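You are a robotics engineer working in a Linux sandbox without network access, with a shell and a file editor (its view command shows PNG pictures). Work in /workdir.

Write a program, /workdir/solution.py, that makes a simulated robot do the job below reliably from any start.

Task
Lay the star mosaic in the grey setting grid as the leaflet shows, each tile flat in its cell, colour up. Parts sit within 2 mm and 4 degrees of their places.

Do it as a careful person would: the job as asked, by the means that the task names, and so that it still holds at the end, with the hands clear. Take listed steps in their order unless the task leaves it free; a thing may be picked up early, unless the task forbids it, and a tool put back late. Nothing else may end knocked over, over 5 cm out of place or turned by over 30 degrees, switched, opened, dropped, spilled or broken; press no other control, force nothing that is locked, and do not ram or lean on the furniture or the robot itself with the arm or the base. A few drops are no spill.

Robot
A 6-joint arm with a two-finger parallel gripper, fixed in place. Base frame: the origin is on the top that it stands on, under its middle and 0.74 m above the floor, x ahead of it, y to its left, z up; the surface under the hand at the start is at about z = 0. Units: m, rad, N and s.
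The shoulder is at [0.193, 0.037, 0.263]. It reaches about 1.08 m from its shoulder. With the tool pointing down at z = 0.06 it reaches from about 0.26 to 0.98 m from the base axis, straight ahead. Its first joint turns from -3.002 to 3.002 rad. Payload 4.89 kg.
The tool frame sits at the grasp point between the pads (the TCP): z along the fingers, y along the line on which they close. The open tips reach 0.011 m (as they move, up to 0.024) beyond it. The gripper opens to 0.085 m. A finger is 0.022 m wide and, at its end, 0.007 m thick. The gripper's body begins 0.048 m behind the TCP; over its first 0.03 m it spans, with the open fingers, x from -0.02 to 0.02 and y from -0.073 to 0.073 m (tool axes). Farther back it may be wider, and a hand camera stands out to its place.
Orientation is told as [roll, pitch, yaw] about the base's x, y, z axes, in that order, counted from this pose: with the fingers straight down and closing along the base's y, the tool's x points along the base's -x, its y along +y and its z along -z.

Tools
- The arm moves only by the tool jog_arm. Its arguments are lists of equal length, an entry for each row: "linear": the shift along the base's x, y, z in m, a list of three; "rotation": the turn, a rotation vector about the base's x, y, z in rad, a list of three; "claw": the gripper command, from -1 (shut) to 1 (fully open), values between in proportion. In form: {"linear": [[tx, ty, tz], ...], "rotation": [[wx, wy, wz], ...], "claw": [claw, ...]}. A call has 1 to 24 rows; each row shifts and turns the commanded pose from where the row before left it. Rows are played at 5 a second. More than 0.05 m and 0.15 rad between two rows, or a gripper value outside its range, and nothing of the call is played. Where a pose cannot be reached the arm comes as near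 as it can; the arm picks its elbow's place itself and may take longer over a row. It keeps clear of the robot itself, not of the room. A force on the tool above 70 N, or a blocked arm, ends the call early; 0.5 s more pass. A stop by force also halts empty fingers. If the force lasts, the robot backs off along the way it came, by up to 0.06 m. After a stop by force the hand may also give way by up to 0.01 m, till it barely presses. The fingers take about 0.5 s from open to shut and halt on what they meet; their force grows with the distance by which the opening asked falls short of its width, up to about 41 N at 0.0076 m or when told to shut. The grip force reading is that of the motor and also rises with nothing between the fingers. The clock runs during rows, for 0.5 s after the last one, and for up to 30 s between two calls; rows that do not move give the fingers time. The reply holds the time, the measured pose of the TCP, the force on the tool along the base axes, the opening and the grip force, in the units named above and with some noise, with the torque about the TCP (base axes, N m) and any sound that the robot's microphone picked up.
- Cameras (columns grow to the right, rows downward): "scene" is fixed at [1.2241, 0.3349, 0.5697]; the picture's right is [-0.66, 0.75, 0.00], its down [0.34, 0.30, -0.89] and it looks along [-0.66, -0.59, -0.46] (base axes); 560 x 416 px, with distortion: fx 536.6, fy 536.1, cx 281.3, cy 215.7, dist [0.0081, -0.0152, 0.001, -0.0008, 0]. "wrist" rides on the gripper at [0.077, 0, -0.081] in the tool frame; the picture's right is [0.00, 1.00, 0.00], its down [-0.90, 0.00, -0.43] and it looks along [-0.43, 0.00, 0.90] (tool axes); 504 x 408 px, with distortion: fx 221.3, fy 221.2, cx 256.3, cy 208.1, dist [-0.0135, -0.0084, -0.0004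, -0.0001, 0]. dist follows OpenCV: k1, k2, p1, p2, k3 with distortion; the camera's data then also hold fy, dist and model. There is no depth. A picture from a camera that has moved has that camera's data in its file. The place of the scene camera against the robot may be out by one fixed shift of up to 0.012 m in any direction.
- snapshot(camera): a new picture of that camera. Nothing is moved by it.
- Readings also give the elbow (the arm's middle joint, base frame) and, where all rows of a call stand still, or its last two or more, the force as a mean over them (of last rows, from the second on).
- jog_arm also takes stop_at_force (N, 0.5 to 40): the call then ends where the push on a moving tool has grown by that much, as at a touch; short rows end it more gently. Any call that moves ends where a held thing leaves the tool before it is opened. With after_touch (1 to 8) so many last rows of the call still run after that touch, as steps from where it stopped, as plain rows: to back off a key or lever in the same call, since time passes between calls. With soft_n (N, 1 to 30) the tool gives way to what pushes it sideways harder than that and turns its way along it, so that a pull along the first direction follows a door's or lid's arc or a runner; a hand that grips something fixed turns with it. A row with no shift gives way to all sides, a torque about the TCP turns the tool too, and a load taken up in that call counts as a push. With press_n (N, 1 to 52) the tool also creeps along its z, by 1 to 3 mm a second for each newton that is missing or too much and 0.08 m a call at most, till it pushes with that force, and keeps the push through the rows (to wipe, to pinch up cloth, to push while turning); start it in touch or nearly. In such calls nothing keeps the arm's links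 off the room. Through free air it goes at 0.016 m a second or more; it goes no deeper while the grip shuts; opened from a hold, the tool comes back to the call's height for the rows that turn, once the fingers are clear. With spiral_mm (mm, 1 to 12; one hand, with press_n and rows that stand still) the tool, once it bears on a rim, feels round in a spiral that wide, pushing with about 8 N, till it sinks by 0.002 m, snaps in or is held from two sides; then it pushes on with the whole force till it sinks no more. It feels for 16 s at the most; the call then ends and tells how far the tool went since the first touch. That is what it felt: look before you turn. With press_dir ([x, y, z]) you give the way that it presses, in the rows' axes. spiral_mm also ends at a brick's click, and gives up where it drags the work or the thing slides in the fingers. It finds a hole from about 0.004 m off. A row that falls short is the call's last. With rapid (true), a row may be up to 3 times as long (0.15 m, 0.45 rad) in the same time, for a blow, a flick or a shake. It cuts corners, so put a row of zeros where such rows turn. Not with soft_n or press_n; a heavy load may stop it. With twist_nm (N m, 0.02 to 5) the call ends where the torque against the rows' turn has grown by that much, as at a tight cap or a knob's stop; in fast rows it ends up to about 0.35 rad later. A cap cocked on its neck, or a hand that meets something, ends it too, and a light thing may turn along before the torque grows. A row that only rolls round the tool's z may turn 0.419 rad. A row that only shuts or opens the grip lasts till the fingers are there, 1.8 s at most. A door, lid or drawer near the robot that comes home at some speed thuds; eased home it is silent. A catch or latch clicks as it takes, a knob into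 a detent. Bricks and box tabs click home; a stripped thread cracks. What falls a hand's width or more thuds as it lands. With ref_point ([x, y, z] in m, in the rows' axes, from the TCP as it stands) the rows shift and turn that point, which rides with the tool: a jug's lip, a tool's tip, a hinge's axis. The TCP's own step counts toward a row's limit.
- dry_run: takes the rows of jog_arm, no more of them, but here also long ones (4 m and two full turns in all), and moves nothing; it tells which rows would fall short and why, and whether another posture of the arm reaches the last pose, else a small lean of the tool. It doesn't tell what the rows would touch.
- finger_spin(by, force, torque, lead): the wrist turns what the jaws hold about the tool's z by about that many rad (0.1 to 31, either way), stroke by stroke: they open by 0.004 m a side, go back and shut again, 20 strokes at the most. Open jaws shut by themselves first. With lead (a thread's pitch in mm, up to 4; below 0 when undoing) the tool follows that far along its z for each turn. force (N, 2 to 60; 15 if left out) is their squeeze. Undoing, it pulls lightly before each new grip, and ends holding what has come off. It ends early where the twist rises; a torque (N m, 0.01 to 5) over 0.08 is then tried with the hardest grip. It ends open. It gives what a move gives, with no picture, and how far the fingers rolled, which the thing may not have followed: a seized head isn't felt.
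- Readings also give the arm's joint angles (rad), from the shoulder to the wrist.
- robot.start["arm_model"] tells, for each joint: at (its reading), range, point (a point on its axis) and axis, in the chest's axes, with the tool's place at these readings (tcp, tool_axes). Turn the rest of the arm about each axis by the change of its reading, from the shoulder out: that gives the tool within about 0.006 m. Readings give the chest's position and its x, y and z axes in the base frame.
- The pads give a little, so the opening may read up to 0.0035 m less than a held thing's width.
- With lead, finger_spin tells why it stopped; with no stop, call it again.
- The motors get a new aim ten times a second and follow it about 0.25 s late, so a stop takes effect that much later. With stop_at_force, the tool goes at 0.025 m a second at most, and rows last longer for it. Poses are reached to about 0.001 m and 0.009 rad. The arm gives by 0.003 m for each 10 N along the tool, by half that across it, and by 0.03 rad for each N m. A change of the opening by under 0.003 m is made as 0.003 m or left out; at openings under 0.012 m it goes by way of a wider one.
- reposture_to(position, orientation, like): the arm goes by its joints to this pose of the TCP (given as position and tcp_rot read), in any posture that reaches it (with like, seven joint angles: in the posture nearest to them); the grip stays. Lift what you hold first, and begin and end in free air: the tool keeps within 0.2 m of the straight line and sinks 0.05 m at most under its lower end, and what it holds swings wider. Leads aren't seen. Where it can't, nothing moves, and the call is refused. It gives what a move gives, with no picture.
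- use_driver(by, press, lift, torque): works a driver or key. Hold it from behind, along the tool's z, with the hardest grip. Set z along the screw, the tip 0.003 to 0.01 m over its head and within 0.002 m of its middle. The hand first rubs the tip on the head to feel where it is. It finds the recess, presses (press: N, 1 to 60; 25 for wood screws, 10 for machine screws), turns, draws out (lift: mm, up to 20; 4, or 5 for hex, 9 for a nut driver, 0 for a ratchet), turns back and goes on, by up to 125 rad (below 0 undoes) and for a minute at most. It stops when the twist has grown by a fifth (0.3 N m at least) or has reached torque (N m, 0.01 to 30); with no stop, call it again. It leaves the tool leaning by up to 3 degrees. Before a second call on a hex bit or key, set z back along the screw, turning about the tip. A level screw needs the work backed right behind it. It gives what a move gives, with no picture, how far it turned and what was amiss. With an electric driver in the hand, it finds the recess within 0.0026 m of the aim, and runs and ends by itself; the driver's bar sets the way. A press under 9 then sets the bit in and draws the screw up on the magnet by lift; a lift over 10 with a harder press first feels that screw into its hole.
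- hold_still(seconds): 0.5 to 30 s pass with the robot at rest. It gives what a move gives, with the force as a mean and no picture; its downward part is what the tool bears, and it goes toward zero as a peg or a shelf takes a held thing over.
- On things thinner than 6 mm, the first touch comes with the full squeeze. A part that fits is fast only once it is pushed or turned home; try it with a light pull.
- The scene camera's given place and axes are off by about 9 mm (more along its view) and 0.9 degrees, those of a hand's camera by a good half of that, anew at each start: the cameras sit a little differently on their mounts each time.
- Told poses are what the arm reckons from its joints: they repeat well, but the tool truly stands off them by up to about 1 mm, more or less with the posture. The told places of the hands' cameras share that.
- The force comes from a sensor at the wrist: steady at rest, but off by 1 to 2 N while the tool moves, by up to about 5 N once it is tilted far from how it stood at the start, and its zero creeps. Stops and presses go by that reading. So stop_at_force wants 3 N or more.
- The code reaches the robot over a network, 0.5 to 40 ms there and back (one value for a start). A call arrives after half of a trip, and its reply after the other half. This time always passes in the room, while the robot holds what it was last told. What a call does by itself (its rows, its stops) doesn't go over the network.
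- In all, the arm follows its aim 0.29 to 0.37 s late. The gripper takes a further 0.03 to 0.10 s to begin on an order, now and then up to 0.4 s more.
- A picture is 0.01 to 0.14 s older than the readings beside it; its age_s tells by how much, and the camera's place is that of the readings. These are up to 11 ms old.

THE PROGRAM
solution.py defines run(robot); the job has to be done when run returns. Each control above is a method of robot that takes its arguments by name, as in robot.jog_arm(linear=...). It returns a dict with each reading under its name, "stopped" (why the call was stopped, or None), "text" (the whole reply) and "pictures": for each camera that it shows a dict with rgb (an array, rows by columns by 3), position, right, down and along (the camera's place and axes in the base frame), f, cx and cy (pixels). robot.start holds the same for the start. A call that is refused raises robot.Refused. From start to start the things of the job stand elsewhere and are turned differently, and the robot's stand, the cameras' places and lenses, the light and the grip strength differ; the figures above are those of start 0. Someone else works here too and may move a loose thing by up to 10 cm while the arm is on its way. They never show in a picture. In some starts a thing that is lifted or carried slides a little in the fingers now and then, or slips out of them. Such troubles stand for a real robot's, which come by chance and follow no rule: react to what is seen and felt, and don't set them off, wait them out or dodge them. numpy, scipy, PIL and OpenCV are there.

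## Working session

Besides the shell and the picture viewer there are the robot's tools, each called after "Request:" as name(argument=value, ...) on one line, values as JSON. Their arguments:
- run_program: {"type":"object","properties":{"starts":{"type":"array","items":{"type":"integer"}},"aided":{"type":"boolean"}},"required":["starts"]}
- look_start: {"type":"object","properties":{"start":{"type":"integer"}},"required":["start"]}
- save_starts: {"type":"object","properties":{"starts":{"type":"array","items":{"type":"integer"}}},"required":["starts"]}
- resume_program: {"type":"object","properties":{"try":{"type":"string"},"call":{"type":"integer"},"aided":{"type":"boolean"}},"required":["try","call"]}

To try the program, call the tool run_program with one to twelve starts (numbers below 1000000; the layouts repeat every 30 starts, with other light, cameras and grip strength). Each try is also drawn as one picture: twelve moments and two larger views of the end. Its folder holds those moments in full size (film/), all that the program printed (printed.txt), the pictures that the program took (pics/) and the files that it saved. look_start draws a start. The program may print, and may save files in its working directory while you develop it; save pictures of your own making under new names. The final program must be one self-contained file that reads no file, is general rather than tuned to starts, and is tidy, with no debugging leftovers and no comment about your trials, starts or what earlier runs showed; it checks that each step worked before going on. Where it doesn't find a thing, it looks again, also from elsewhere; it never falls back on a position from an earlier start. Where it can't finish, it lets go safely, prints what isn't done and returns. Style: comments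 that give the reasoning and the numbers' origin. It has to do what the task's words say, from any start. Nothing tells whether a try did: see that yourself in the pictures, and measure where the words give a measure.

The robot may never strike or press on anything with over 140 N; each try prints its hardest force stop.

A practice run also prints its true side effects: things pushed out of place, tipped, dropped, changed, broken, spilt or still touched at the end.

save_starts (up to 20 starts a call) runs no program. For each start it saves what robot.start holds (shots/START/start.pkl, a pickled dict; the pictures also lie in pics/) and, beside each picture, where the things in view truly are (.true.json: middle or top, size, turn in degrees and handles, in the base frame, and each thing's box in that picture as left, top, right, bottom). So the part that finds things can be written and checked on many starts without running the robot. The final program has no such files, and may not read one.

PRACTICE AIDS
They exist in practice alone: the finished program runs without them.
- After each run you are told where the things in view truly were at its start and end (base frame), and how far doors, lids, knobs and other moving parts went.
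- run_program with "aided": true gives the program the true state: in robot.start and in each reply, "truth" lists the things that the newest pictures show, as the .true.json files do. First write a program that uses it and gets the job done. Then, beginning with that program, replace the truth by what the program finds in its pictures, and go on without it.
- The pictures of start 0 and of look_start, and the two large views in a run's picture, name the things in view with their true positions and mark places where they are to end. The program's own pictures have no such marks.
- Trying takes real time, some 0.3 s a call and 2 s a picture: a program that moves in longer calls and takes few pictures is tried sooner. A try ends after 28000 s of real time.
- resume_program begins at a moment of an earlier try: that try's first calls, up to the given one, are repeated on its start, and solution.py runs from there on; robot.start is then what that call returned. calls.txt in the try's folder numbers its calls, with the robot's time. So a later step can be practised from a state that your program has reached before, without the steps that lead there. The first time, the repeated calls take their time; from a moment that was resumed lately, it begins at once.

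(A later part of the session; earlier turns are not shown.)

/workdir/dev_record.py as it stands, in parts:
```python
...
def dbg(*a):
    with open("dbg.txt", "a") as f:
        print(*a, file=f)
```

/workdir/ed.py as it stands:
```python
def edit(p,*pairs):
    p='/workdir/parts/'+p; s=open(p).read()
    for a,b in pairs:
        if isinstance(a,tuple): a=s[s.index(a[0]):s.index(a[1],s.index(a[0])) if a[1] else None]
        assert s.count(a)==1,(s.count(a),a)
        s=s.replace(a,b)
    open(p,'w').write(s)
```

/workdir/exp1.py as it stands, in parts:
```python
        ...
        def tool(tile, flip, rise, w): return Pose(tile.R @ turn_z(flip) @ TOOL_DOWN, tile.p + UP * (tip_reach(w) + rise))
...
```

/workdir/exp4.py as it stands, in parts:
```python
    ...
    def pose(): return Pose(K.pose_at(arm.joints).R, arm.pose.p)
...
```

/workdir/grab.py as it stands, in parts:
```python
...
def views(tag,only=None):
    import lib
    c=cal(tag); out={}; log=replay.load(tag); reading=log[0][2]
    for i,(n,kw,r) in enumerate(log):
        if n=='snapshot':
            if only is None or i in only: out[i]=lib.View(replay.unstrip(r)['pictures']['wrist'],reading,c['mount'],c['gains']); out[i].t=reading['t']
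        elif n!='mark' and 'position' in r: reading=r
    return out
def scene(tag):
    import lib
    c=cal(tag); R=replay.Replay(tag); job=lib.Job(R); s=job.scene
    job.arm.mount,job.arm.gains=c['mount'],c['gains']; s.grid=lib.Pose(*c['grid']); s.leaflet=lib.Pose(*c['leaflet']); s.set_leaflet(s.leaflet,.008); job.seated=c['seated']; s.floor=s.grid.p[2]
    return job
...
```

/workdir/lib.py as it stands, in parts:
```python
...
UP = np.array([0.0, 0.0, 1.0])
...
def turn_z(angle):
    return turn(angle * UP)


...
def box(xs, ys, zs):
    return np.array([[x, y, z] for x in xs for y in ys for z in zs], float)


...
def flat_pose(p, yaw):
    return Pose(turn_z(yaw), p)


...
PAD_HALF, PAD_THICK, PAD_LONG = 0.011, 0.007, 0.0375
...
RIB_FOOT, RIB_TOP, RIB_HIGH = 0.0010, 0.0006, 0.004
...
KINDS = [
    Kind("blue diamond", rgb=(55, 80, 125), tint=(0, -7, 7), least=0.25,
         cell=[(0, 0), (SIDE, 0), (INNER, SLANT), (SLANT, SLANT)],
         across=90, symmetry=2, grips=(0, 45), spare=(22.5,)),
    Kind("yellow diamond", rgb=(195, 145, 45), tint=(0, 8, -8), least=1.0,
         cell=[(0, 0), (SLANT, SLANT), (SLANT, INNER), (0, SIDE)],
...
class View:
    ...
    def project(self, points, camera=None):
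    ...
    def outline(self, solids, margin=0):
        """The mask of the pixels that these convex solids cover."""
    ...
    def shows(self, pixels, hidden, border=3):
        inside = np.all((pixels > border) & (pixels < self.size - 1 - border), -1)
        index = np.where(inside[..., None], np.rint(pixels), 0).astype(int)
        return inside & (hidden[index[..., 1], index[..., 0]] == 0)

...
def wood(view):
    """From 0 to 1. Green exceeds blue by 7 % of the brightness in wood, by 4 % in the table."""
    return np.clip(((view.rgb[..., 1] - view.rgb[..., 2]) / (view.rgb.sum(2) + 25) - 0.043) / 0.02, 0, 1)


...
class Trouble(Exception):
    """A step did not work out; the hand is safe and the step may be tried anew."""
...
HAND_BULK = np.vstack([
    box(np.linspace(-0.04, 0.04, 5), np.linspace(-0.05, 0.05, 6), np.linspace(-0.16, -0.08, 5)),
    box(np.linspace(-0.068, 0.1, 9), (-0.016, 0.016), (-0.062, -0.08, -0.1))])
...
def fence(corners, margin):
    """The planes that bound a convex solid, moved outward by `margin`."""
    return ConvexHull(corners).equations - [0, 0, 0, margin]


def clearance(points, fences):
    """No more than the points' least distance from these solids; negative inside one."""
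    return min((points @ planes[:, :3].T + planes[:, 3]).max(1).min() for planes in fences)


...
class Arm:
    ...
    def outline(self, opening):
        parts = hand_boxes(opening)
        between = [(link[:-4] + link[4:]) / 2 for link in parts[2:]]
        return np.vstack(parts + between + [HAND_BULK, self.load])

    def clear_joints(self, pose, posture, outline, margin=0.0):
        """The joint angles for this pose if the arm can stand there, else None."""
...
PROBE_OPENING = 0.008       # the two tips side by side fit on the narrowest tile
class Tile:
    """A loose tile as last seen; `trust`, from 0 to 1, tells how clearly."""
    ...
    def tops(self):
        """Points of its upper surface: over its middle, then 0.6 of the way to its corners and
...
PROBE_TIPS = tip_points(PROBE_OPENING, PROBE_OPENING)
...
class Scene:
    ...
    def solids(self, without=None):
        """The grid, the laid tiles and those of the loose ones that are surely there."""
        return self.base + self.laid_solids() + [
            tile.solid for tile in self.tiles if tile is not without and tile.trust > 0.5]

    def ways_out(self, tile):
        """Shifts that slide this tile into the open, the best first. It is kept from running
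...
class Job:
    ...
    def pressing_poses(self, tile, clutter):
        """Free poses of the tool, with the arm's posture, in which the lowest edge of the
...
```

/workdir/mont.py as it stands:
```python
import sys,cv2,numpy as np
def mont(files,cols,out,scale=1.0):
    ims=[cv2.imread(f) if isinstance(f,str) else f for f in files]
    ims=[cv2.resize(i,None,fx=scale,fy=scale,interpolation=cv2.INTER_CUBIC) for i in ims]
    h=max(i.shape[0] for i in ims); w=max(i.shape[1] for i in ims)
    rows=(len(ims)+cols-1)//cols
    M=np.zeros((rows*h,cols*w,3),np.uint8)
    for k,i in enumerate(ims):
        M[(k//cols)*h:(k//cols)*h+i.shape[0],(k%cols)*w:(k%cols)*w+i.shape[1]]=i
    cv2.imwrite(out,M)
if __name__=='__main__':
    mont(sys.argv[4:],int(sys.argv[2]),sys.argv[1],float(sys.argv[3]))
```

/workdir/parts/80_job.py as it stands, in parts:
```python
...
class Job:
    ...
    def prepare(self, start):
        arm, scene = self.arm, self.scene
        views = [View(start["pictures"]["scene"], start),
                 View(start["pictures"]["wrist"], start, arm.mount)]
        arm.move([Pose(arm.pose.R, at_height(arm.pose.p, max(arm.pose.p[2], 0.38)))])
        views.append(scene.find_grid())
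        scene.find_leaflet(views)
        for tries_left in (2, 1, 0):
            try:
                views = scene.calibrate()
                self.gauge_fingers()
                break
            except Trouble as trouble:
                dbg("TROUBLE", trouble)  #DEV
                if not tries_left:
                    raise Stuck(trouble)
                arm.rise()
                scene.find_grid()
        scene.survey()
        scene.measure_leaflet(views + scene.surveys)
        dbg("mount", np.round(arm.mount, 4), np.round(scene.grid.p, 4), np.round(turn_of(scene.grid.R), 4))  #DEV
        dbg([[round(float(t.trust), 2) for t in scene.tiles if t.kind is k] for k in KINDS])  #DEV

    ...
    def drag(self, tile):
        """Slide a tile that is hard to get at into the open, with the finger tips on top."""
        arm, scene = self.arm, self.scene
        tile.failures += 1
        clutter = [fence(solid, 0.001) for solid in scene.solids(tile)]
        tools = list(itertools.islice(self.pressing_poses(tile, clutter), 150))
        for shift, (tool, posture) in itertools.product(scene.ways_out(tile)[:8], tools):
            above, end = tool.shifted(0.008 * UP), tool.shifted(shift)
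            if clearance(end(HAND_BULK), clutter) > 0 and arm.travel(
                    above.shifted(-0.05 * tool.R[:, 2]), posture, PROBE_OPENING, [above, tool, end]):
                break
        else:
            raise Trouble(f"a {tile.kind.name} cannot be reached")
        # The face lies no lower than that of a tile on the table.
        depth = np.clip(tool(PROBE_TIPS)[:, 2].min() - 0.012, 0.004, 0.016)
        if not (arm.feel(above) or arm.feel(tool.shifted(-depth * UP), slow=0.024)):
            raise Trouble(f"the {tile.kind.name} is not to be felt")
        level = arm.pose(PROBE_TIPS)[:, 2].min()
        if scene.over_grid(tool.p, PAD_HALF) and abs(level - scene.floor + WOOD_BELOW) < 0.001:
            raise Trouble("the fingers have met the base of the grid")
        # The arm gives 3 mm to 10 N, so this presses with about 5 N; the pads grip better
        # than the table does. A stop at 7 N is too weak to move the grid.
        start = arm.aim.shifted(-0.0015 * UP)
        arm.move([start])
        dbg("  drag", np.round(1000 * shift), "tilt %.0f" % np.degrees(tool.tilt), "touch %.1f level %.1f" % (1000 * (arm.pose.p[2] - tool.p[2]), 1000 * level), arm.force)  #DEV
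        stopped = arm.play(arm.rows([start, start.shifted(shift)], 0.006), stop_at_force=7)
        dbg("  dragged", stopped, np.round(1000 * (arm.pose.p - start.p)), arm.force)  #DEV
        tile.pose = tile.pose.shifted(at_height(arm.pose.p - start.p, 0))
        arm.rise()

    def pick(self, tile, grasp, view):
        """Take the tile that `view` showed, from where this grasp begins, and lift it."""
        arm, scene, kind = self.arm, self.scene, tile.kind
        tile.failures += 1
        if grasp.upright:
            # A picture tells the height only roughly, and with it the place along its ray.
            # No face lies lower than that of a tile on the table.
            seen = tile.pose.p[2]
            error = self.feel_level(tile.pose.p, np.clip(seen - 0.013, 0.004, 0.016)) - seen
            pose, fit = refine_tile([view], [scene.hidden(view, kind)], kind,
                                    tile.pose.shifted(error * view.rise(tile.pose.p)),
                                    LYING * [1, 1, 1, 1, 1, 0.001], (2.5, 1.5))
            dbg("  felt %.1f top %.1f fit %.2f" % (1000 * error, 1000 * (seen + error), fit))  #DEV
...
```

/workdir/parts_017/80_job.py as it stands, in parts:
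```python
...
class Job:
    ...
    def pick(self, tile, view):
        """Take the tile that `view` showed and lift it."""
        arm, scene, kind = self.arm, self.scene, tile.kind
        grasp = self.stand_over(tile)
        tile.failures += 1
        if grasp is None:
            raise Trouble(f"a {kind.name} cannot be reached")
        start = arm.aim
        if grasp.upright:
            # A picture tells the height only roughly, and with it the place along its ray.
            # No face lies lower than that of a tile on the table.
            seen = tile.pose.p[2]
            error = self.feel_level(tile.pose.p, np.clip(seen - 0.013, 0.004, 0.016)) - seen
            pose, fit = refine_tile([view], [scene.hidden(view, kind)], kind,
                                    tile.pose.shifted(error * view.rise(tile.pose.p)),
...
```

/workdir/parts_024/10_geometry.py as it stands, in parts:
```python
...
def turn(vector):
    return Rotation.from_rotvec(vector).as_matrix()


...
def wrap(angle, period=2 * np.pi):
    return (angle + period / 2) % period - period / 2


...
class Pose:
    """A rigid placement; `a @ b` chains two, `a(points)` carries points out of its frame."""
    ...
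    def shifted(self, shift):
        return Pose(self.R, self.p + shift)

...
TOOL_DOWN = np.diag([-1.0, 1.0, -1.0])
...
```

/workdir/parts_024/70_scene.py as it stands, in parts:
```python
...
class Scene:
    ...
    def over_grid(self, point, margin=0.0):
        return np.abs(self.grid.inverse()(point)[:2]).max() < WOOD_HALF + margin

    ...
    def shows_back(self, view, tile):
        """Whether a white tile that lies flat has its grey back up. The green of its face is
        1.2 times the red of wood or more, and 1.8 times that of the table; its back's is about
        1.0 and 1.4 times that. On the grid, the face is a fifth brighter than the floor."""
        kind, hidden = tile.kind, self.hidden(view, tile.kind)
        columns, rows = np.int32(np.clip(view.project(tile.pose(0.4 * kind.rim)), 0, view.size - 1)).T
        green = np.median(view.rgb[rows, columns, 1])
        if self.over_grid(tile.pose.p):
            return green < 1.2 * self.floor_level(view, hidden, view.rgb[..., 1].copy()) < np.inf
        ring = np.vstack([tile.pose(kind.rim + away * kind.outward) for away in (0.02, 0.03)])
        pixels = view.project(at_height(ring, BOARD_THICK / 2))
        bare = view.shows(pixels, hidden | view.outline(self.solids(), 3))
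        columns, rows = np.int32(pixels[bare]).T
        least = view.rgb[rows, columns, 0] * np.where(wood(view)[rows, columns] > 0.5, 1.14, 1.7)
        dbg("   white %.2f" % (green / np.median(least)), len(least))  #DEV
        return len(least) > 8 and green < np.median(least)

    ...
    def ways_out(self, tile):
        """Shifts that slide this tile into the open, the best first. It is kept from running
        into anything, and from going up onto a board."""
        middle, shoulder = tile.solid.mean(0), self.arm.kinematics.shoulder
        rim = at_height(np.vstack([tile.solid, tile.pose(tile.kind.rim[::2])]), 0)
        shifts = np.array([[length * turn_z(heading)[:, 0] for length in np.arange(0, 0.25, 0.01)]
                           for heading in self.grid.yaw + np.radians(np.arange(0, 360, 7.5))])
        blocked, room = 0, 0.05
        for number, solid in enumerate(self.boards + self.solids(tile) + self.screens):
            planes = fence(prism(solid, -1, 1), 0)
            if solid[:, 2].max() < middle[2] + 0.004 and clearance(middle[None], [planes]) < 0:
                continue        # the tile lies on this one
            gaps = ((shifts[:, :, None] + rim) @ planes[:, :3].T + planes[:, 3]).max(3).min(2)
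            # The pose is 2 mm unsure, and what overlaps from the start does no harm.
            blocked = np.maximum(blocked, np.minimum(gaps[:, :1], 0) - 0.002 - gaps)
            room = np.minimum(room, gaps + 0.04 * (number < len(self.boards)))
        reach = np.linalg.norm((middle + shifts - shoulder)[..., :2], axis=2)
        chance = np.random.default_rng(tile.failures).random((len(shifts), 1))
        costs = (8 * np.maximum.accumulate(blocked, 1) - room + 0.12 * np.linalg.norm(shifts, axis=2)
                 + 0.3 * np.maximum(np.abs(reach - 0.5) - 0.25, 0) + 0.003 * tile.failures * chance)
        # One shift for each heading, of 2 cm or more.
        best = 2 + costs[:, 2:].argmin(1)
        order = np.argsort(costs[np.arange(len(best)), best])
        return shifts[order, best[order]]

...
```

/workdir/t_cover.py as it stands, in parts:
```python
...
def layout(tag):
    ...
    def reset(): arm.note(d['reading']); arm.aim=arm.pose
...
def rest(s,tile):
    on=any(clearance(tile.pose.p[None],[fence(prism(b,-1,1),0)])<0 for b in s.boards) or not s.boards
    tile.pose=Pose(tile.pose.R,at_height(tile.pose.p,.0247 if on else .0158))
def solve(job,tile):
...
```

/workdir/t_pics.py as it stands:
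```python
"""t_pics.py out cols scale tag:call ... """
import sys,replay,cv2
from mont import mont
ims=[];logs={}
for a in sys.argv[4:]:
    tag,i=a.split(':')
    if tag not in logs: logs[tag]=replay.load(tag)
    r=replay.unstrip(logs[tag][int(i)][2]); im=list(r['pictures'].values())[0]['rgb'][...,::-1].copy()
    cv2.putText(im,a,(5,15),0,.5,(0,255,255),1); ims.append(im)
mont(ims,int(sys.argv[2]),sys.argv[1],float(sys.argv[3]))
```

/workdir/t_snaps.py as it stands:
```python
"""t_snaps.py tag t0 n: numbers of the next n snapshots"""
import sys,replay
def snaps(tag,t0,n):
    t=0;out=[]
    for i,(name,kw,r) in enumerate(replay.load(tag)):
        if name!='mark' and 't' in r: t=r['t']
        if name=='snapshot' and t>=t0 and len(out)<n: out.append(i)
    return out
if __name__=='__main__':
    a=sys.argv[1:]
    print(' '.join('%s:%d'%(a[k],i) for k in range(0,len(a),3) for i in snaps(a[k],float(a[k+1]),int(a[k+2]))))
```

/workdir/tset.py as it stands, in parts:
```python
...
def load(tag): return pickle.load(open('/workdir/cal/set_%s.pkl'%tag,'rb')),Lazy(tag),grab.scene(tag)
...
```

View /workdir/v/a.png

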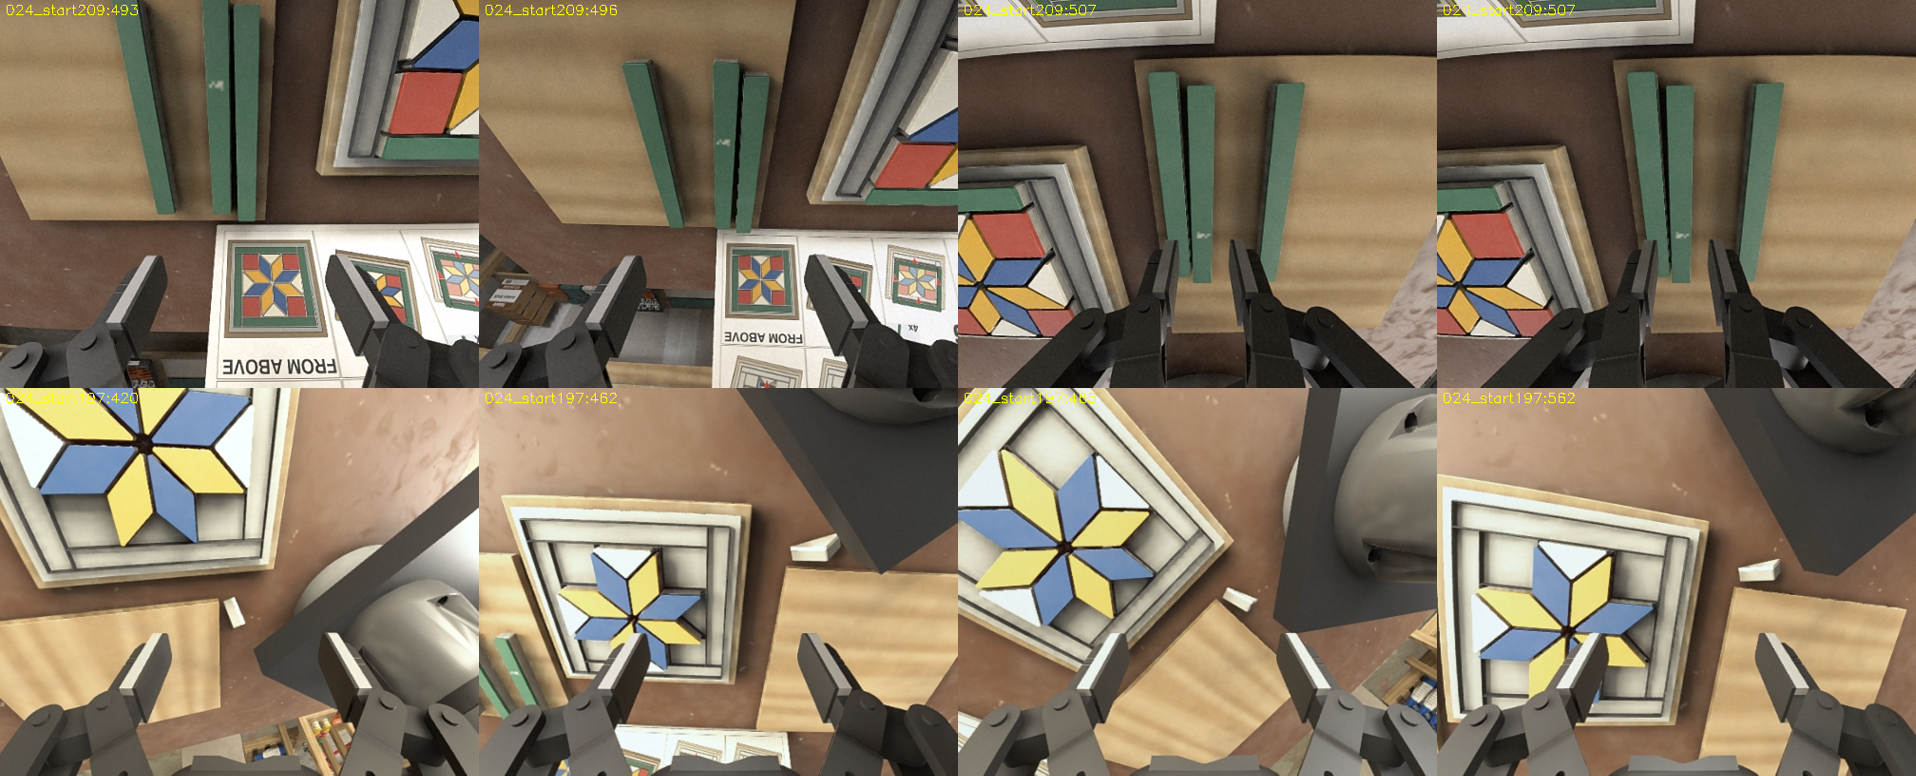

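```bash
cd /workdir; export OMP_NUM_THREADS=1; timeout 200 python t_pics.py v/a.png 4 0.95 $(python t_snaps.py 024_start197 898 2 024_start197 949 1 024_start197 1300 1); grep -A14 "t=898" runs/024_start197/dbg.txt | cut -c1-100; grep -A6 "t=949" runs/024_start197/dbg.txt | cut -c1-100; grep -h "   white" runs/02[34]*/dbg.txt | awk '{print $2}' | sort -n | tr '\n' ' '
```

```text
white triangle at [ 0.364 -0.202  0.015] t=898 f0 1.00
   try 1.00 0.90 1 tilt 0 low 13.9
   white 0.87 68
   follow 0.00 0 tilt 1
   try 1.00 0.84 2 tilt 10 low -4.8
   body 0.96 n2 tilt 0 low 2 | settled 0.84 n2 0.91
  grip  1 cost 1.79 0.0288 32.2 [ 0.3 -0.2 -0.4] tilt 8
  park [ 0.322 -0.25   0.016] True 0.7 tilt 8 face 0 
white triangle at [ 0.322 -0.25   0.017] t=949 f0 1.00
   try 1.00 0.91 1 tilt 0 low 13.2
   white 1.19 68
  felt -13.5 top 15.6 fit 0.55
  grip up -1 cost 0.00 0.0279 32.2 [ 0.2 -0.  -0.7] tilt 0
  held 0.72 [-1.81 -1.63  0.04] 1.4 loose 0.77 [ 1.4 -1.  -1.7] [-0.  -2.8  0.1]
  cell 1 [ 0.77  1.42 -0.07]
white triangle at [ 0.322 -0.25   0.017] t=949 f0 1.00
   try 1.00 0.91 1 tilt 0 low 13.2
   white 1.19 68
  felt -13.5 top 15.6 fit 0.55
  grip up -1 cost 0.00 0.0279 32.2 [ 0.2 -0.  -0.7] tilt 0
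  held 0.72 [-1.81 -1.63  0.04] 1.4 loose 0.77 [ 1.4 -1.  -1.7] [-0.  -2.8  0.1]
  cell 1 [ 0.77  1.42 -0.07]
0.75 0.80 0.80 0.80 0.80 0.83 0.83 0.83 0.84 0.84 0.85 0.85 0.86 0.87 0.88 0.90 0.90 0.93 0.94 1.04 1.05 1.05 1.05 1.06 1.07 1.10 1.11 1.12 1.12 1.13 1.13 1.13 1.13 1.14 1.15 1.15 1.16 1.17 1.17 1.18 1.18 1.19 1.19 1.20 1.20 1.21 1.21 1.22 1.23 1.24 1.24 1.24 1.26 1.27 1.28 1.28 1.31 1.32 1.32 1.38 1.47 
```

View /workdir/v/a.png

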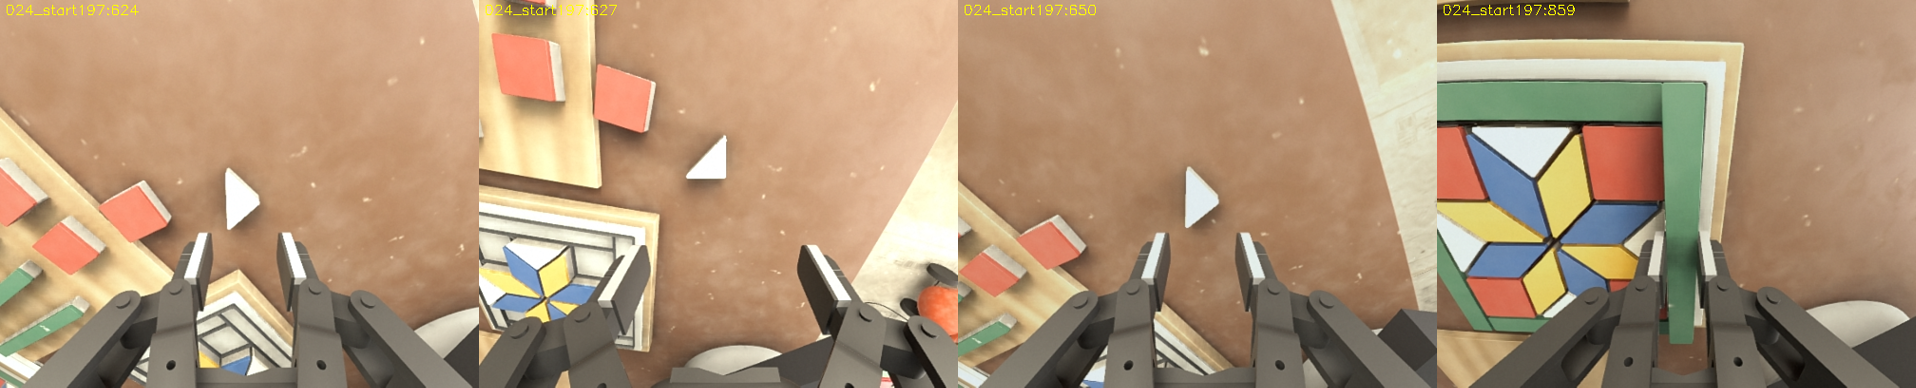

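```bash
cd /workdir; export OMP_NUM_THREADS=1; cat parts/30_view.py | sed -n 1,150p; cat > /tmp/wb.py <<'EOF'
import re,sys,grab,lib,replay,numpy as np
from lib import *
for tag in sys.argv[1:]:
    S=[(int(m[1]),np.array([float(x) for x in m[2].split()]),int(m[3])) for m in re.finditer(r'STATE white triangle tilt (\d+) \[(.*)\] t=(\d+)',open('runs/%s/dbg.txt'%tag).read())]
    log=replay.load(tag); t=0; snaps=[]
    for i,(n,kw,r) in enumerate(log):
        if n!='mark' and 't' in r: t=r['t']
        if n=='snapshot': snaps.append((i,t))
    del log
    want={}
    for tilt,p,T in S:
        if tilt in(0,180):
            for i,t in [s for s in snaps if T-9<s[1]<=T+.6][-2:]: want[i]=(tilt,p+(tilt==180)*.016*UP)
    V=grab.views(tag,want)
    for i,(tilt,p) in want.items():
        v=V[i]; c,r=np.int32(np.clip(v.project(p+box((-.003,0,.003),(-.003,0,.003),(0,))),0,v.size-1)).T
        ring=np.array([p*[1,1,0]+.05*turn_z(a)[:,0] for a in np.arange(0,6.28,.2)]); px=v.project(ring); ok=v.shows(px,v.hand); C,R=np.int32(px[ok]).T
        f=np.median(v.rgb[r,c],0); g=np.median(v.rgb[R,C],0)
        print(tag[-3:],i,'back' if tilt else 'FACE','z%.0f'%(1000*p[2]),np.round(f),'ground',np.round(g),'wood %.2f'%np.median(wood(v)[R,C]),'g/r %.2f'%(f[1]/g[0]),'b/r own %.3f'%(f[2]/f[0]),'ground g/r %.2f b/r %.2f'%(g[1]/g[0],g[2]/g[0]))
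EOF
timeout 580 python /tmp/wb.py 023_start150 023_start155 023_start156 023_start158 023_start163 023_start164 023_start165
```

```text
# ---------------------------------------------------------------- pictures
class View:
    """One picture, with the readings of the tool and its fingers when it was taken."""

    def __init__(self, picture, reading, mount=None, gains=1.0):
        self.rgb = np.float32(picture["rgb"] * gains)
        self.size = np.array(self.rgb.shape[1::-1])
        self.focal = np.array([picture["f"], picture.get("fy", picture["f"])])
        self.centre = np.array([picture["cx"], picture["cy"]])
        self.dist = np.array(picture.get("dist", np.zeros(5)), float)
        axes = np.column_stack([picture["right"], picture["down"], picture["along"]])
        self.told = Pose(Rotation.from_matrix(axes).as_matrix(), picture["position"])
        self.tool = tool_pose(reading)
        self.opening = reading["gripper_width"]
        if mount is not None:
            # The wrist camera's axes tell the tool's turn more finely than the reading does.
            self.tool = Pose(self.told.R @ CAMERA_ON_TOOL.R.T, self.tool.p)
            self.told = self.tool @ CAMERA_ON_TOOL
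        self.set_mount(np.zeros(6) if mount is None else mount)

    def set_mount(self, mount):
        """`mount` is the camera's small turn and shift from where it is told to be."""
        self.camera = self.told.nudged(mount)
        self.hand = self.outline([self.tool(part) for part in hand_boxes(self.opening)])

    def project(self, points, camera=None):
        camera = camera or self.camera
        local = (points - camera.p) @ camera.R
        depth = np.maximum(local[..., 2], 1e-3)
        # Far outside the picture the distortion polynomial would fold points back into it.
        x, y = np.clip(local[..., 0] / depth, -50, 50), np.clip(local[..., 1] / depth, -50, 50)
        r2 = np.minimum(x * x + y * y, 3.0)
        k1, k2, p1, p2, k3 = self.dist
        radial = 1 + r2 * (k1 + r2 * (k2 + r2 * k3))
        return np.stack([x * radial + 2 * p1 * x * y + p2 * (r2 + 2 * x * x),
                         y * radial + 2 * p2 * x * y + p1 * (r2 + 2 * y * y)],
                        -1) * self.focal + self.centre

    def on_level(self, pixels, z):
        """Where the rays through these pixels meet the level z."""
        ideal = (np.asarray(pixels, float).reshape(-1, 1, 2) - self.centre) / self.focal
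        rays = at_height(cv2.undistortPoints(ideal, np.eye(3), self.dist)[:, 0], 1.0)
        rays = rays @ self.camera.R.T
        return self.camera.p + rays * (z - self.camera.p[2]) / np.minimum(rays[:, 2:], -0.05)

    def rise(self, point):
        """The shift that raises `point` by one unit along the camera's ray through it."""
        return (self.camera.p - point) / (self.camera.p[2] - point[2])

    def faces(self, pose):
        return unit(self.camera.p - pose.p) @ pose.R[:, 2] > 0.3

    def outline(self, solids, margin=0):
        """The mask of the pixels that these convex solids cover."""
        mask = np.zeros(self.rgb.shape[:2], np.uint8)
        for solid in solids:
            # What reaches behind the camera is cut off 30 mm ahead of it.
            depth = (solid - self.camera.p) @ self.camera.R[:, 2] - 0.03
            ahead, behind = np.flatnonzero(depth > 0), np.flatnonzero(depth <= 0)
            cuts = [solid[a] + (solid[b] - solid[a]) * depth[a] / (depth[a] - depth[b])
                    for a, b in itertools.product(ahead, behind)]
            if len(ahead):
                hull = cv2.convexHull(np.int32(self.project(np.vstack([solid[ahead], *cuts])) * 8))
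                cv2.fillConvexPoly(mask, hull, 1, shift=3)
        return grown(mask, margin)

    def shows(self, pixels, hidden, border=3):
        inside = np.all((pixels > border) & (pixels < self.size - 1 - border), -1)
        index = np.where(inside[..., None], np.rint(pixels), 0).astype(int)
        return inside & (hidden[index[..., 1], index[..., 0]] == 0)

    def profiles(self, image, pixels, normals, steps):
        """The image across edges: a row for each pixel, averaged over 3 px along the edge."""
        along = normals[:, ::-1] * [-1, 1]
        centre = pixels[:, None] + steps[None, :, None] * normals[:, None]
        rows = [np.float32(centre + shift * along[:, None]) for shift in (-1, 0, 1)]
        return sum(cv2.remap(image, row[..., 0], row[..., 1], cv2.INTER_CUBIC,
                             borderMode=cv2.BORDER_REPLICATE) for row in rows) / 3

    def across(self, points, outward, along):
        """Unit normals in the picture of edges through `points`, turned to the outer side."""
        pixels = self.project(points)
        tangent = unit(self.project(points + 1e-3 * along) - pixels)
        normals = tangent[:, ::-1] * [-1, 1]
        side = ((self.project(points + 1e-3 * outward) - pixels) * normals).sum(1)
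        return normals * np.where(side < 0, -1, 1)[:, None]

    def likeness(self, kind):
        """How much each pixel looks like this kind of tile: by its hue, which shadows leave
        alone, or for white by its weakest channel, less any colour, on a ratio scale."""
        if kind.tint is None:
            grey = np.maximum(self.rgb.min(2) - np.ptp(self.rgb, axis=2), 0)
            return 1.2 * np.log((grey + 30) / 125)
        return self.rgb @ kind.tint / (self.rgb.sum(2) + 25)

    def body_maps(self, kind, hidden, plate):
        """Four maps for finding a tile whichever way up. The first is 1 where a pixel may show
        such a tile, grey or glazed, the second where it shows its glaze. The third is the log
        of the brightness, and the fourth is 0 where nothing can be told."""
        red, green, _ = np.moveaxis(self.rgb, 2, 0)
        light = self.rgb.sum(2) + 25
        # In table and wood, red exceeds green by 4 % of the brightness; in a tile, by 1 %.
        body = np.clip((0.04 - (red - green) / light) / 0.025, 0, 1)
        # The grid's plate is a neutral grey, while in a tile red exceeds blue by 2 %.
        soft = cv2.GaussianBlur(self.rgb, (0, 0), 0.8)
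        warm = np.clip(((soft[..., 0] - soft[..., 2]) / light - 0.006) / 0.012, 0, 1)
        body *= np.where(self.outline([plate], 1) & (soft.max(2) < 240), warm, 1)
        for other in KINDS:
            if other.tint is not None:
                body[self.likeness(other) > other.least + 0.15] = 1 if other is kind else 0.3
        glaze = np.zeros_like(body)
        if kind.tint is not None:
            excess = self.likeness(kind) - kind.least
            glaze = np.clip(0.45 + 2 * excess, 0, 1)
            body = np.maximum(body, np.clip(1 + excess / 0.15, 0, 1) * (kind.least < 0.3))
        return np.float32(np.dstack([np.where(hidden, 0.5, body), glaze, np.log(light), hidden == 0]))

    def from_above(self, image, hidden, centre, half, step, z):
        """An image laid flat on the level z (rows go along y), where it is valid, and the
        place of each of its points."""
        ticks = np.arange(-half, half + step / 2, step)
        world = at_height(np.stack(np.meshgrid(ticks + centre[0], ticks + centre[1]), -1), z)
        pixels = np.float32(self.project(world))
        flat = cv2.remap(image, pixels[..., 0], pixels[..., 1], cv2.INTER_LINEAR)
        return flat, self.shows(pixels, grown(hidden, 4)), world


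def grown(mask, margin):
    if margin == 0:
        return mask
    return cv2.dilate(mask, cv2.getStructuringElement(cv2.MORPH_ELLIPSE, (2 * margin + 1,) * 2))


PROFILE_STEP = 0.25


def profile_steps(reach):
    return np.arange(-reach - 0.75, reach + 0.76, PROFILE_STEP)


def peak_places(slopes, steps, index):
    """Sub-sample places of the peaks `index` in rows of slopes, and whether they are peaks."""
    rows = np.arange(len(slopes))
    index = np.clip(index, 1, slopes.shape[1] - 2)
    before, peak, after = (slopes[rows, index + k] for k in (-1, 0, 1))
    shift = 0.5 * (before - after) / np.minimum(before - 2 * peak + after, -1e-6)
    return (steps[2:-2][index] + PROFILE_STEP * np.clip(shift, -1, 1), peak,
            (peak >= before) & (peak >= after))
150 238 FACE z16 [48. 40. 32.] ground [92. 72. 61.] wood 0.00 g/r 0.44 b/r own 0.668 ground g/r 0.78 b/r 0.67
150 241 FACE z16 [217. 212. 204.] ground [113.  87.  78.] wood 0.00 g/r 1.88 b/r own 0.940 ground g/r 0.77 b/r 0.69
150 279 back z15 [126. 122. 118.] ground [84. 66. 57.] wood 0.00 g/r 1.46 b/r own 0.937 ground g/r 0.78 b/r 0.67
150 282 back z15 [134. 130. 128.] ground [89. 69. 62.] wood 0.00 g/r 1.45 b/r own 0.951 ground g/r 0.78 b/r 0.69
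150 316 FACE z15 [180. 176. 171.] ground [77. 61. 55.] wood 0.00 g/r 2.30 b/r own 0.949 ground g/r 0.79 b/r 0.71
155 214 back z24 [219. 214. 208.] ground [217. 186. 148.] wood 1.00 g/r 0.98 b/r own 0.950 ground g/r 0.85 b/r 0.68
155 249 FACE z31 [243. 250. 274.] ground [211. 179. 142.] wood 1.00 g/r 1.19 b/r own 1.126 ground g/r 0.85 b/r 0.67
156 237 FACE z27 [229. 222. 214.] ground [145. 125. 100.] wood 0.76 g/r 1.53 b/r own 0.935 ground g/r 0.86 b/r 0.69
156 240 FACE z27 [224. 217. 208.] ground [143. 123.  98.] wood 0.99 g/r 1.52 b/r own 0.931 ground g/r 0.86 b/r 0.69
156 275 back z15 [146. 142. 139.] ground [110.  90.  81.] wood 0.00 g/r 1.29 b/r own 0.949 ground g/r 0.81 b/r 0.74
156 278 back z15 [158. 154. 150.] ground [113.  91.  81.] wood 0.00 g/r 1.37 b/r own 0.954 ground g/r 0.81 b/r 0.72
156 316 FACE z15 [211. 205. 198.] ground [93. 73. 64.] wood 0.00 g/r 2.20 b/r own 0.935 ground g/r 0.78 b/r 0.69
158 197 FACE z27 [153. 145. 138.] ground [110.  82.  70.] wood 0.55 g/r 1.33 b/r own 0.901 ground g/r 0.75 b/r 0.64
158 200 FACE z27 [218. 219. 216.] ground [148. 127. 100.] wood 0.88 g/r 1.48 b/r own 0.991 ground g/r 0.86 b/r 0.67
158 240 back z15 [165. 162. 160.] ground [116.  89.  77.] wood 0.00 g/r 1.40 b/r own 0.970 ground g/r 0.77 b/r 0.66
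158 243 back z15 [151. 147. 145.] ground [107.  83.  73.] wood 0.00 g/r 1.37 b/r own 0.962 ground g/r 0.78 b/r 0.68
158 277 FACE z17 [228. 229. 230.] ground [125. 102.  91.] wood 0.00 g/r 1.82 b/r own 1.008 ground g/r 0.82 b/r 0.73
163 181 FACE z23 [128. 101.  87.] ground [nan nan nan] wood nan g/r nan b/r own 0.679 ground g/r nan b/r nan
163 184 FACE z23 [251. 253. 261.] ground [195. 166. 134.] wood 0.95 g/r 1.29 b/r own 1.038 ground g/r 0.85 b/r 0.69
163 221 back z16 [187. 183. 178.] ground [131. 101.  89.] wood 0.00 g/r 1.40 b/r own 0.951 ground g/r 0.77 b/r 0.68
163 224 back z16 [182. 177. 173.] ground [127.  98.  84.] wood 0.00 g/r 1.40 b/r own 0.948 ground g/r 0.77 b/r 0.66
163 259 FACE z18 [240. 237. 232.] ground [127. 100.  87.] wood 0.00 g/r 1.86 b/r own 0.970 ground g/r 0.79 b/r 0.68
164 189 FACE z24 [112.  94.  75.] ground [nan nan nan] wood nan g/r nan b/r own 0.668 ground g/r nan b/r nan
164 192 FACE z24 [218. 213. 207.] ground [159. 136. 106.] wood 1.00 g/r 1.34 b/r own 0.949 ground g/r 0.85 b/r 0.66
164 231 back z16 [155. 150. 147.] ground [95. 73. 62.] wood 0.01 g/r 1.58 b/r own 0.947 ground g/r 0.76 b/r 0.65
164 234 back z16 [145. 141. 136.] ground [93. 73. 62.] wood 0.00 g/r 1.52 b/r own 0.941 ground g/r 0.78 b/r 0.67
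164 271 FACE z16 [228. 224. 215.] ground [102.  80.  70.] wood 0.00 g/r 2.20 b/r own 0.943 ground g/r 0.78 b/r 0.68
165 201 FACE z19 [237. 233. 230.] ground [120.  92.  79.] wood 0.06 g/r 1.95 b/r own 0.968 ground g/r 0.77 b/r 0.66
165 204 FACE z19 [247. 243. 239.] ground [129.  99.  85.] wood 0.00 g/r 1.89 b/r own 0.968 ground g/r 0.77 b/r 0.66
165 239 back z15 [155. 152. 148.] ground [109.  88.  78.] wood 0.00 g/r 1.40 b/r own 0.954 ground g/r 0.81 b/r 0.72
165 242 back z15 [166. 162. 158.] ground [111.  88.  76.] wood 0.00 g/r 1.45 b/r own 0.956 ground g/r 0.79 b/r 0.68
165 277 FACE z14 [221. 217. 211.] ground [107.  84.  73.] wood 0.00 g/r 2.03 b/r own 0.954 ground g/r 0.79 b/r 0.69
numpy/_core/fromnumeric.py:3860: RuntimeWarning: Mean of empty slice.
  return _methods._mean(a, axis=axis, dtype=dtype,
numpy/_core/_methods.py:136: RuntimeWarning: invalid value encountered in divide
  ret = um.true_divide(
numpy/_core/_methods.py:144: RuntimeWarning: invalid value encountered in divide
  ret = ret.dtype.type(ret / rcount)
```

```bash
cd /workdir; export OMP_NUM_THREADS=1; cat > /tmp/e.py <<'EOF'
from ed import edit
edit('70_scene.py',
('''        1.0 and 1.4 times that. On the grid, the face is a fifth brighter than the floor."""''',
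 '''        1.0 and 1.4 times that. On the grid, the face is a fifth brighter than the floor.
        Above 230 the picture begins to clip; then the face is the likelier side."""'''),
('''        if self.over_grid(tile.pose.p):
            return green < 1.2''','''        if green > 230:
            return False
        if self.over_grid(tile.pose.p):
            return green < 1.2'''),
('''        reach = np.linalg.norm((middle + shifts - shoulder)[..., :2], axis=2)
''','''        # The upright tool works best 0.35 to 0.75 m from the robot's column, and ahead of it.
        ends = (middle + shifts - shoulder)[..., :2]
        awkward = (np.maximum(np.abs(np.linalg.norm(ends, axis=2) - 0.55) - 0.2, 0)
                   + np.maximum(0.03 - ends[..., 0], 0))
'''),
('''                 + 0.3 * np.maximum(np.abs(reach - 0.5) - 0.25, 0) + 0.003''','''                 + 0.3 * awkward + 0.003'''))
edit('80_job.py',
('''        if scene.over_grid(tool.p, PAD_HALF) and abs(''','''        if scene.over_grid(tile.pose.p) and level < scene.floor + RIB_HIGH + 0.002:
            scene.tiles.remove(tile)
            raise Trouble(f"what looked like a {kind.name} is a part of the grid")
        if scene.over_grid(tool.p, PAD_HALF) and abs('''),
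('''        arm, scene = self.arm, self.scene
        tile.failures += 1
        clutter''','''        arm, scene, kind = self.arm, self.scene, tile.kind
        tile.failures += 1
        clutter'''),
('''            raise Trouble(f"a {tile.kind.name} cannot be reached")''','''            raise Trouble(f"a {kind.name} cannot be reached")'''),
('''f"the {tile.kind.name} is not to be felt"''','''f"the {kind.name} is not to be felt"'''))
EOF
python /tmp/e.py; sh build.sh; cat > t_slab.py <<'EOF'
from t_cover import *
import t_cover
cases=[('023_start154',3,p) for p in [(.116,-.168),(.071,-.191),(.106,-.148),(.001,-.215),(.008,-.186),(.126,-.19),(.084,-.18),(.061,-.195),(.054,-.209),(.13,-.12)]]+[('024_start189',2,p) for p in[(.123,.085),(.128,.064),(.08,.125),(.11,.11)]]+[('023_start150',4,(-.006,-.378)),('023_start155',4,(-.003,-.336)),('024_start196',4,(-.049,-.329)),('023_start164',4,(-.002,-.331))]
if __name__=='__main__':
  for tag,k,p in cases:
    job=layout(tag); s=job.scene; t=Tile(KINDS[k],flat_pose(np.r_[p,0],1.4),1); rest(s,t); s.tiles=[t]; t0=time.process_time()
    print(KINDS[k].name[:5],p,'z%.0f'%(1000*t.pose.p[2]),solve(job,t),np.round(t.pose.p[:2],3),'%.1fs'%(time.process_time()-t0),flush=True)
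EOF
timeout 580 python t_slab.py
```

```text
red s (0.116, -0.168) z16 xx! [ 0.116 -0.168] 2.4s
red s (0.071, -0.191) z25 xx! [ 0.071 -0.191] 2.7s
red s (0.106, -0.148) z16 xx! [ 0.106 -0.148] 2.5s
red s (0.001, -0.215) z16 dF [ 0.001 -0.345] 1.6s
red s (0.008, -0.186) z16 xx! [ 0.008 -0.186] 2.2s
red s (0.126, -0.19) z25 F [ 0.126 -0.19 ] 0.3s
red s (0.084, -0.18) z16 xx! [ 0.084 -0.18 ] 2.3s
red s (0.061, -0.195) z25 xx! [ 0.061 -0.195] 2.3s
red s (0.054, -0.209) z25 dU [ 0.111 -0.348] 1.3s
red s (0.13, -0.12) z16 xx! [ 0.13 -0.12] 2.1s
white (0.123, 0.085) z16 xx! [0.123 0.085] 1.8s
white (0.128, 0.064) z16 xx! [0.128 0.064] 2.0s
white (0.08, 0.125) z16 F [0.08  0.125] 0.3s
white (0.11, 0.11) z16 xx! [0.11 0.11] 2.2s
green (-0.006, -0.378) z16 dF [ 0.033 -0.368] 1.7s
green (-0.003, -0.336) z16 dddddd! [-0.004 -0.374] 6.4s
green (-0.049, -0.329) z16 xx! [-0.049 -0.329] 4.8s
green (-0.002, -0.331) z16 dF [ 0.039 -0.359] 1.3s
```

```bash
cd /workdir; export OMP_NUM_THREADS=1; sed -n '/^def hand_boxes/,/^def /p' parts/10_geometry.py; cat > /tmp/s2.py <<'EOF'
from t_slab import *
import collections
for tag,k,p in cases[:14]+cases[15:17]:
    job=layout(tag); s=job.scene; arm=job.arm; t=Tile(KINDS[k],flat_pose(np.r_[p,0],1.4),1); rest(s,t); s.tiles=[t]; job.reset(); t0=time.process_time()
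    o=arm.outline(PROBE_OPENING); tips=PROBE_TIPS; C=collections.Counter(); best=[]
    for tilt in (.45,.6,.75,.85,.95,1.05):
      for d in np.radians(np.arange(0,360,22.5)):
        for yaw in np.radians(np.arange(0,360,30)):
          axes=turn(tilt*turn_z(d)[:,0])@turn_z(yaw)@TOOL_DOWN
          w=np.exp(-tips@axes[2]/.001)
          for top in t.tops():
            tool=Pose(axes,top-axes@(w@tips)/w.sum())
            if tool(HAND_BULK)[:,2].min()<.014 or clearance(tool(o),arm.fences[:2])<0: continue
            C[tilt,'hand']+=1
            for post in(1,-1):
              if all(arm.clear_joints(q,post,o) is not None for q in (tool,tool.shifted(.008*UP),tool.shifted(.008*UP-.05*axes[:,2]))): C[tilt,post]+=1; best.append((tilt,round(np.degrees(d)),round(np.degrees(wrap(yaw-d))),post))
    print(KINDS[k].name[:5],p,dict(C),best[:3],flush=True)
EOF
timeout 580 python /tmp/s2.py
```

```text
def hand_boxes(opening):
    """Pads, then their linkages, as corner points in the tool frame."""
    tip, half = tip_reach(opening), opening / 2
    pads = [box((-PAD_HALF, PAD_HALF), (s * half, s * (half + PAD_THICK)), (tip - PAD_LONG, tip))
            for s in (1, -1)]
    links = [np.vstack([
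        box((-0.014, 0.014), (s * (half + 0.003), s * (half + 0.015)), (tip - 0.022,)),
        box((-0.02, 0.02), (s * half, s * (half + 0.031)), (tip - 0.042,)),
        box((-0.02, 0.02), (s * 0.005, s * 0.073), (-0.075,))]) for s in (1, -1)]
    return pads + links


# ---------------------------------------------------------------- the grid and the tiles
# The grid's frame lies in the middle of its floor. The star is made of 45 degree rhombi of
# side 46 mm; that fixes every cell but the 21 mm wide border. The tiles are 3 mm smaller
# than their cells. Ribs, plate and wooden base were measured with the camera and by touch.
SIDE = 0.046
SLANT = SIDE / np.sqrt(2)
INNER = SIDE + SLANT
OUTER = INNER + 0.021
RIB_FOOT, RIB_TOP, RIB_HIGH = 0.0010, 0.0006, 0.004
PLATE_HALF, WOOD_HALF, WOOD_BELOW = 0.110, 0.120, 0.0049
FLOOR_Z = 0.0245
TILE_THICK, BOARD_THICK = 0.016, 0.009
GLAZE_DEEP = 0.0027         # the glaze runs this far down a tile's grey sides
JOINT = 0.003
QUARTERS = [turn_z(k * np.pi / 2) for k in range(4)]

# One quarter of the ribs; the other three are the same, turned.
RIBS = np.array([
    [(0, 0), (SIDE, 0)], [(0, 0), (SLANT, SLANT)],
    [(SIDE, 0), (INNER, SLANT)], [(SIDE, 0), (INNER, -SLANT)],
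    [(SLANT, SLANT), (INNER, SLANT)], [(SLANT, SLANT), (SLANT, INNER)],
    [(INNER, -INNER), (INNER, -SLANT)], [(INNER, -SLANT), (INNER, SLANT)],
    [(INNER, SLANT), (INNER, INNER)], [(INNER, INNER), (INNER, OUTER)],
    [(OUTER, -INNER), (OUTER, -SLANT)], [(OUTER, -SLANT), (OUTER, SLANT)],
    [(OUTER, SLANT), (OUTER, INNER)]])


def rim_of(corners, spacing, spare):
red s (0.116, -0.168) {} []
red s (0.071, -0.191) {(0.95, 'hand'): 1, (1.05, 'hand'): 3} []
red s (0.106, -0.148) {} []
red s (0.001, -0.215) {(0.45, 'hand'): 14, (0.6, 'hand'): 30, (0.6, 1): 2, (0.75, 'hand'): 110, (0.75, -1): 7, (0.75, 1): 3, (0.85, 'hand'): 123, (0.85, 1): 7, (0.85, -1): 7, (0.95, 'hand'): 145, (0.95, 1): 10, (1.05, 'hand'): 130, (1.05, 1): 12} [(0.6, 45, -135, 1), (0.6, 45, -135, 1), (0.75, 22, -22, -1)]
red s (0.008, -0.186) {(0.95, 'hand'): 1} []
red s (0.126, -0.19) {(1.05, 'hand'): 4} []
red s (0.084, -0.18) {} []
red s (0.061, -0.195) {(0.85, 'hand'): 2, (0.95, 'hand'): 3, (1.05, 'hand'): 13, (1.05, 1): 1} [(1.05, 22, -113, 1)]
red s (0.054, -0.209) {(0.6, 'hand'): 8, (0.6, 1): 1, (0.75, 'hand'): 26, (0.75, 1): 2, (0.85, 'hand'): 58, (0.85, 1): 9, (0.95, 'hand'): 95, (0.95, 1): 26, (1.05, 'hand'): 117, (1.05, 1): 38} [(0.6, 22, -113, 1), (0.75, 22, -113, 1), (0.75, 22, -113, 1)]
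red s (0.13, -0.12) {} []
white (0.123, 0.085) {} []
white (0.128, 0.064) {} []
white (0.08, 0.125) {(0.75, 'hand'): 6, (0.75, 1): 2, (0.75, -1): 2, (0.85, 'hand'): 3, (0.85, 1): 3, (0.95, 'hand'): 8, (0.95, 1): 5, (1.05, 'hand'): 14, (1.05, 1): 6} [(0.75, 180, -90, 1), (0.75, 180, -90, -1), (0.75, 180, 90, 1)]
white (0.11, 0.11) {(0.95, 'hand'): 1} []
green (-0.003, -0.336) {(0.45, 'hand'): 1399, (0.45, -1): 33, (0.45, 1): 13, (0.6, 'hand'): 1393, (0.6, -1): 187, (0.6, 1): 244, (0.75, 'hand'): 1287, (0.75, 1): 314, (0.75, -1): 269, (0.85, 'hand'): 1004, (0.85, 1): 214, (0.85, -1): 185, (0.95, 'hand'): 864, (0.95, 1): 195, (0.95, -1): 149, (1.05, 'hand'): 558, (1.05, 1): 165, (1.05, -1): 46} [(0.45, 45, -45, -1), (0.45, 45, -45, -1), (0.45, 45, -45, -1)]
green (-0.049, -0.329) {(0.45, 'hand'): 1373, (0.6, 'hand'): 1332, (0.6, -1): 59, (0.75, 'hand'): 1232, (0.75, -1): 122, (0.75, 1): 5, (0.85, 'hand'): 956, (0.85, -1): 141, (0.85, 1): 111, (0.95, 'hand'): 809, (0.95, 1): 114, (0.95, -1): 120, (1.05, 'hand'): 530, (1.05, 1): 100, (1.05, -1): 47} [(0.6, 45, -45, -1), (0.6, 45, -45, -1), (0.6, 45, -45, -1)]
```

```bash
cd /workdir; export OMP_NUM_THREADS=1; cat > /tmp/s3.py <<'EOF'
from t_slab import *
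import collections
for tag,k,p in cases[15:17]:
    job=layout(tag); s=job.scene; arm=job.arm; t=Tile(KINDS[k],flat_pose(np.r_[p,0],1.4),1); rest(s,t); s.tiles=[t]; job.reset()
    print(p,[np.round(b[:,:2],2).tolist() for b in s.boards]); t.failures=1
    clutter=[fence(x,.001) for x in s.solids(t)]; tools=list(job.pressing_poses(t,clutter)); o=arm.outline(PROBE_OPENING)
    print(len(tools),collections.Counter((round(np.degrees(a.tilt)),b) for a,b in tools))
    for sh in s.ways_out(t)[:10]:
        print(np.round(1000*sh[:2]),sum(arm.clear_joints(a.shifted(sh),b,o) is not None for a,b in tools[:150]),end='; ')
    print()
EOF
timeout 580 python /tmp/s3.py
```

```text
(-0.003, -0.336) [[[0.3, -0.23], [0.03, -0.23], [0.02, -0.53], [0.3, -0.54]], [[0.88, -0.23], [0.61, -0.23], [0.6, -0.53], [0.88, -0.53]]]
176 Counter({(34, 1): 57, (34, -1): 46, (49, 1): 42, (36, -1): 21, (36, 1): 10})
[ -7. -19.] 127; [ -9. -18.] 119; [ -4. -20.] 137; [-13. -15.] 88; [-15. -13.] 81; [ -2. -20.] 145; [-11. -16.] 102; [  1. -20.] 150; [-17. -11.] 73; [  3. -20.] 150; 
(-0.049, -0.329) [[[0.29, -0.18], [0.02, -0.19], [0.02, -0.49], [0.3, -0.49]], [[0.88, -0.18], [0.61, -0.18], [0.61, -0.49], [0.88, -0.48]]]
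22 Counter({(36, -1): 22})
[ 38. -32.] 21; [ 34. -22.] 21; [ 34. -37.] 21; [ 36. -17.] 21; [ 37. -71.] 18; [ 34. -49.] 21; [  7. -19.] 22; [ 38. -12.] 21; [  4. -20.] 22; [  2. -20.] 22; 
```

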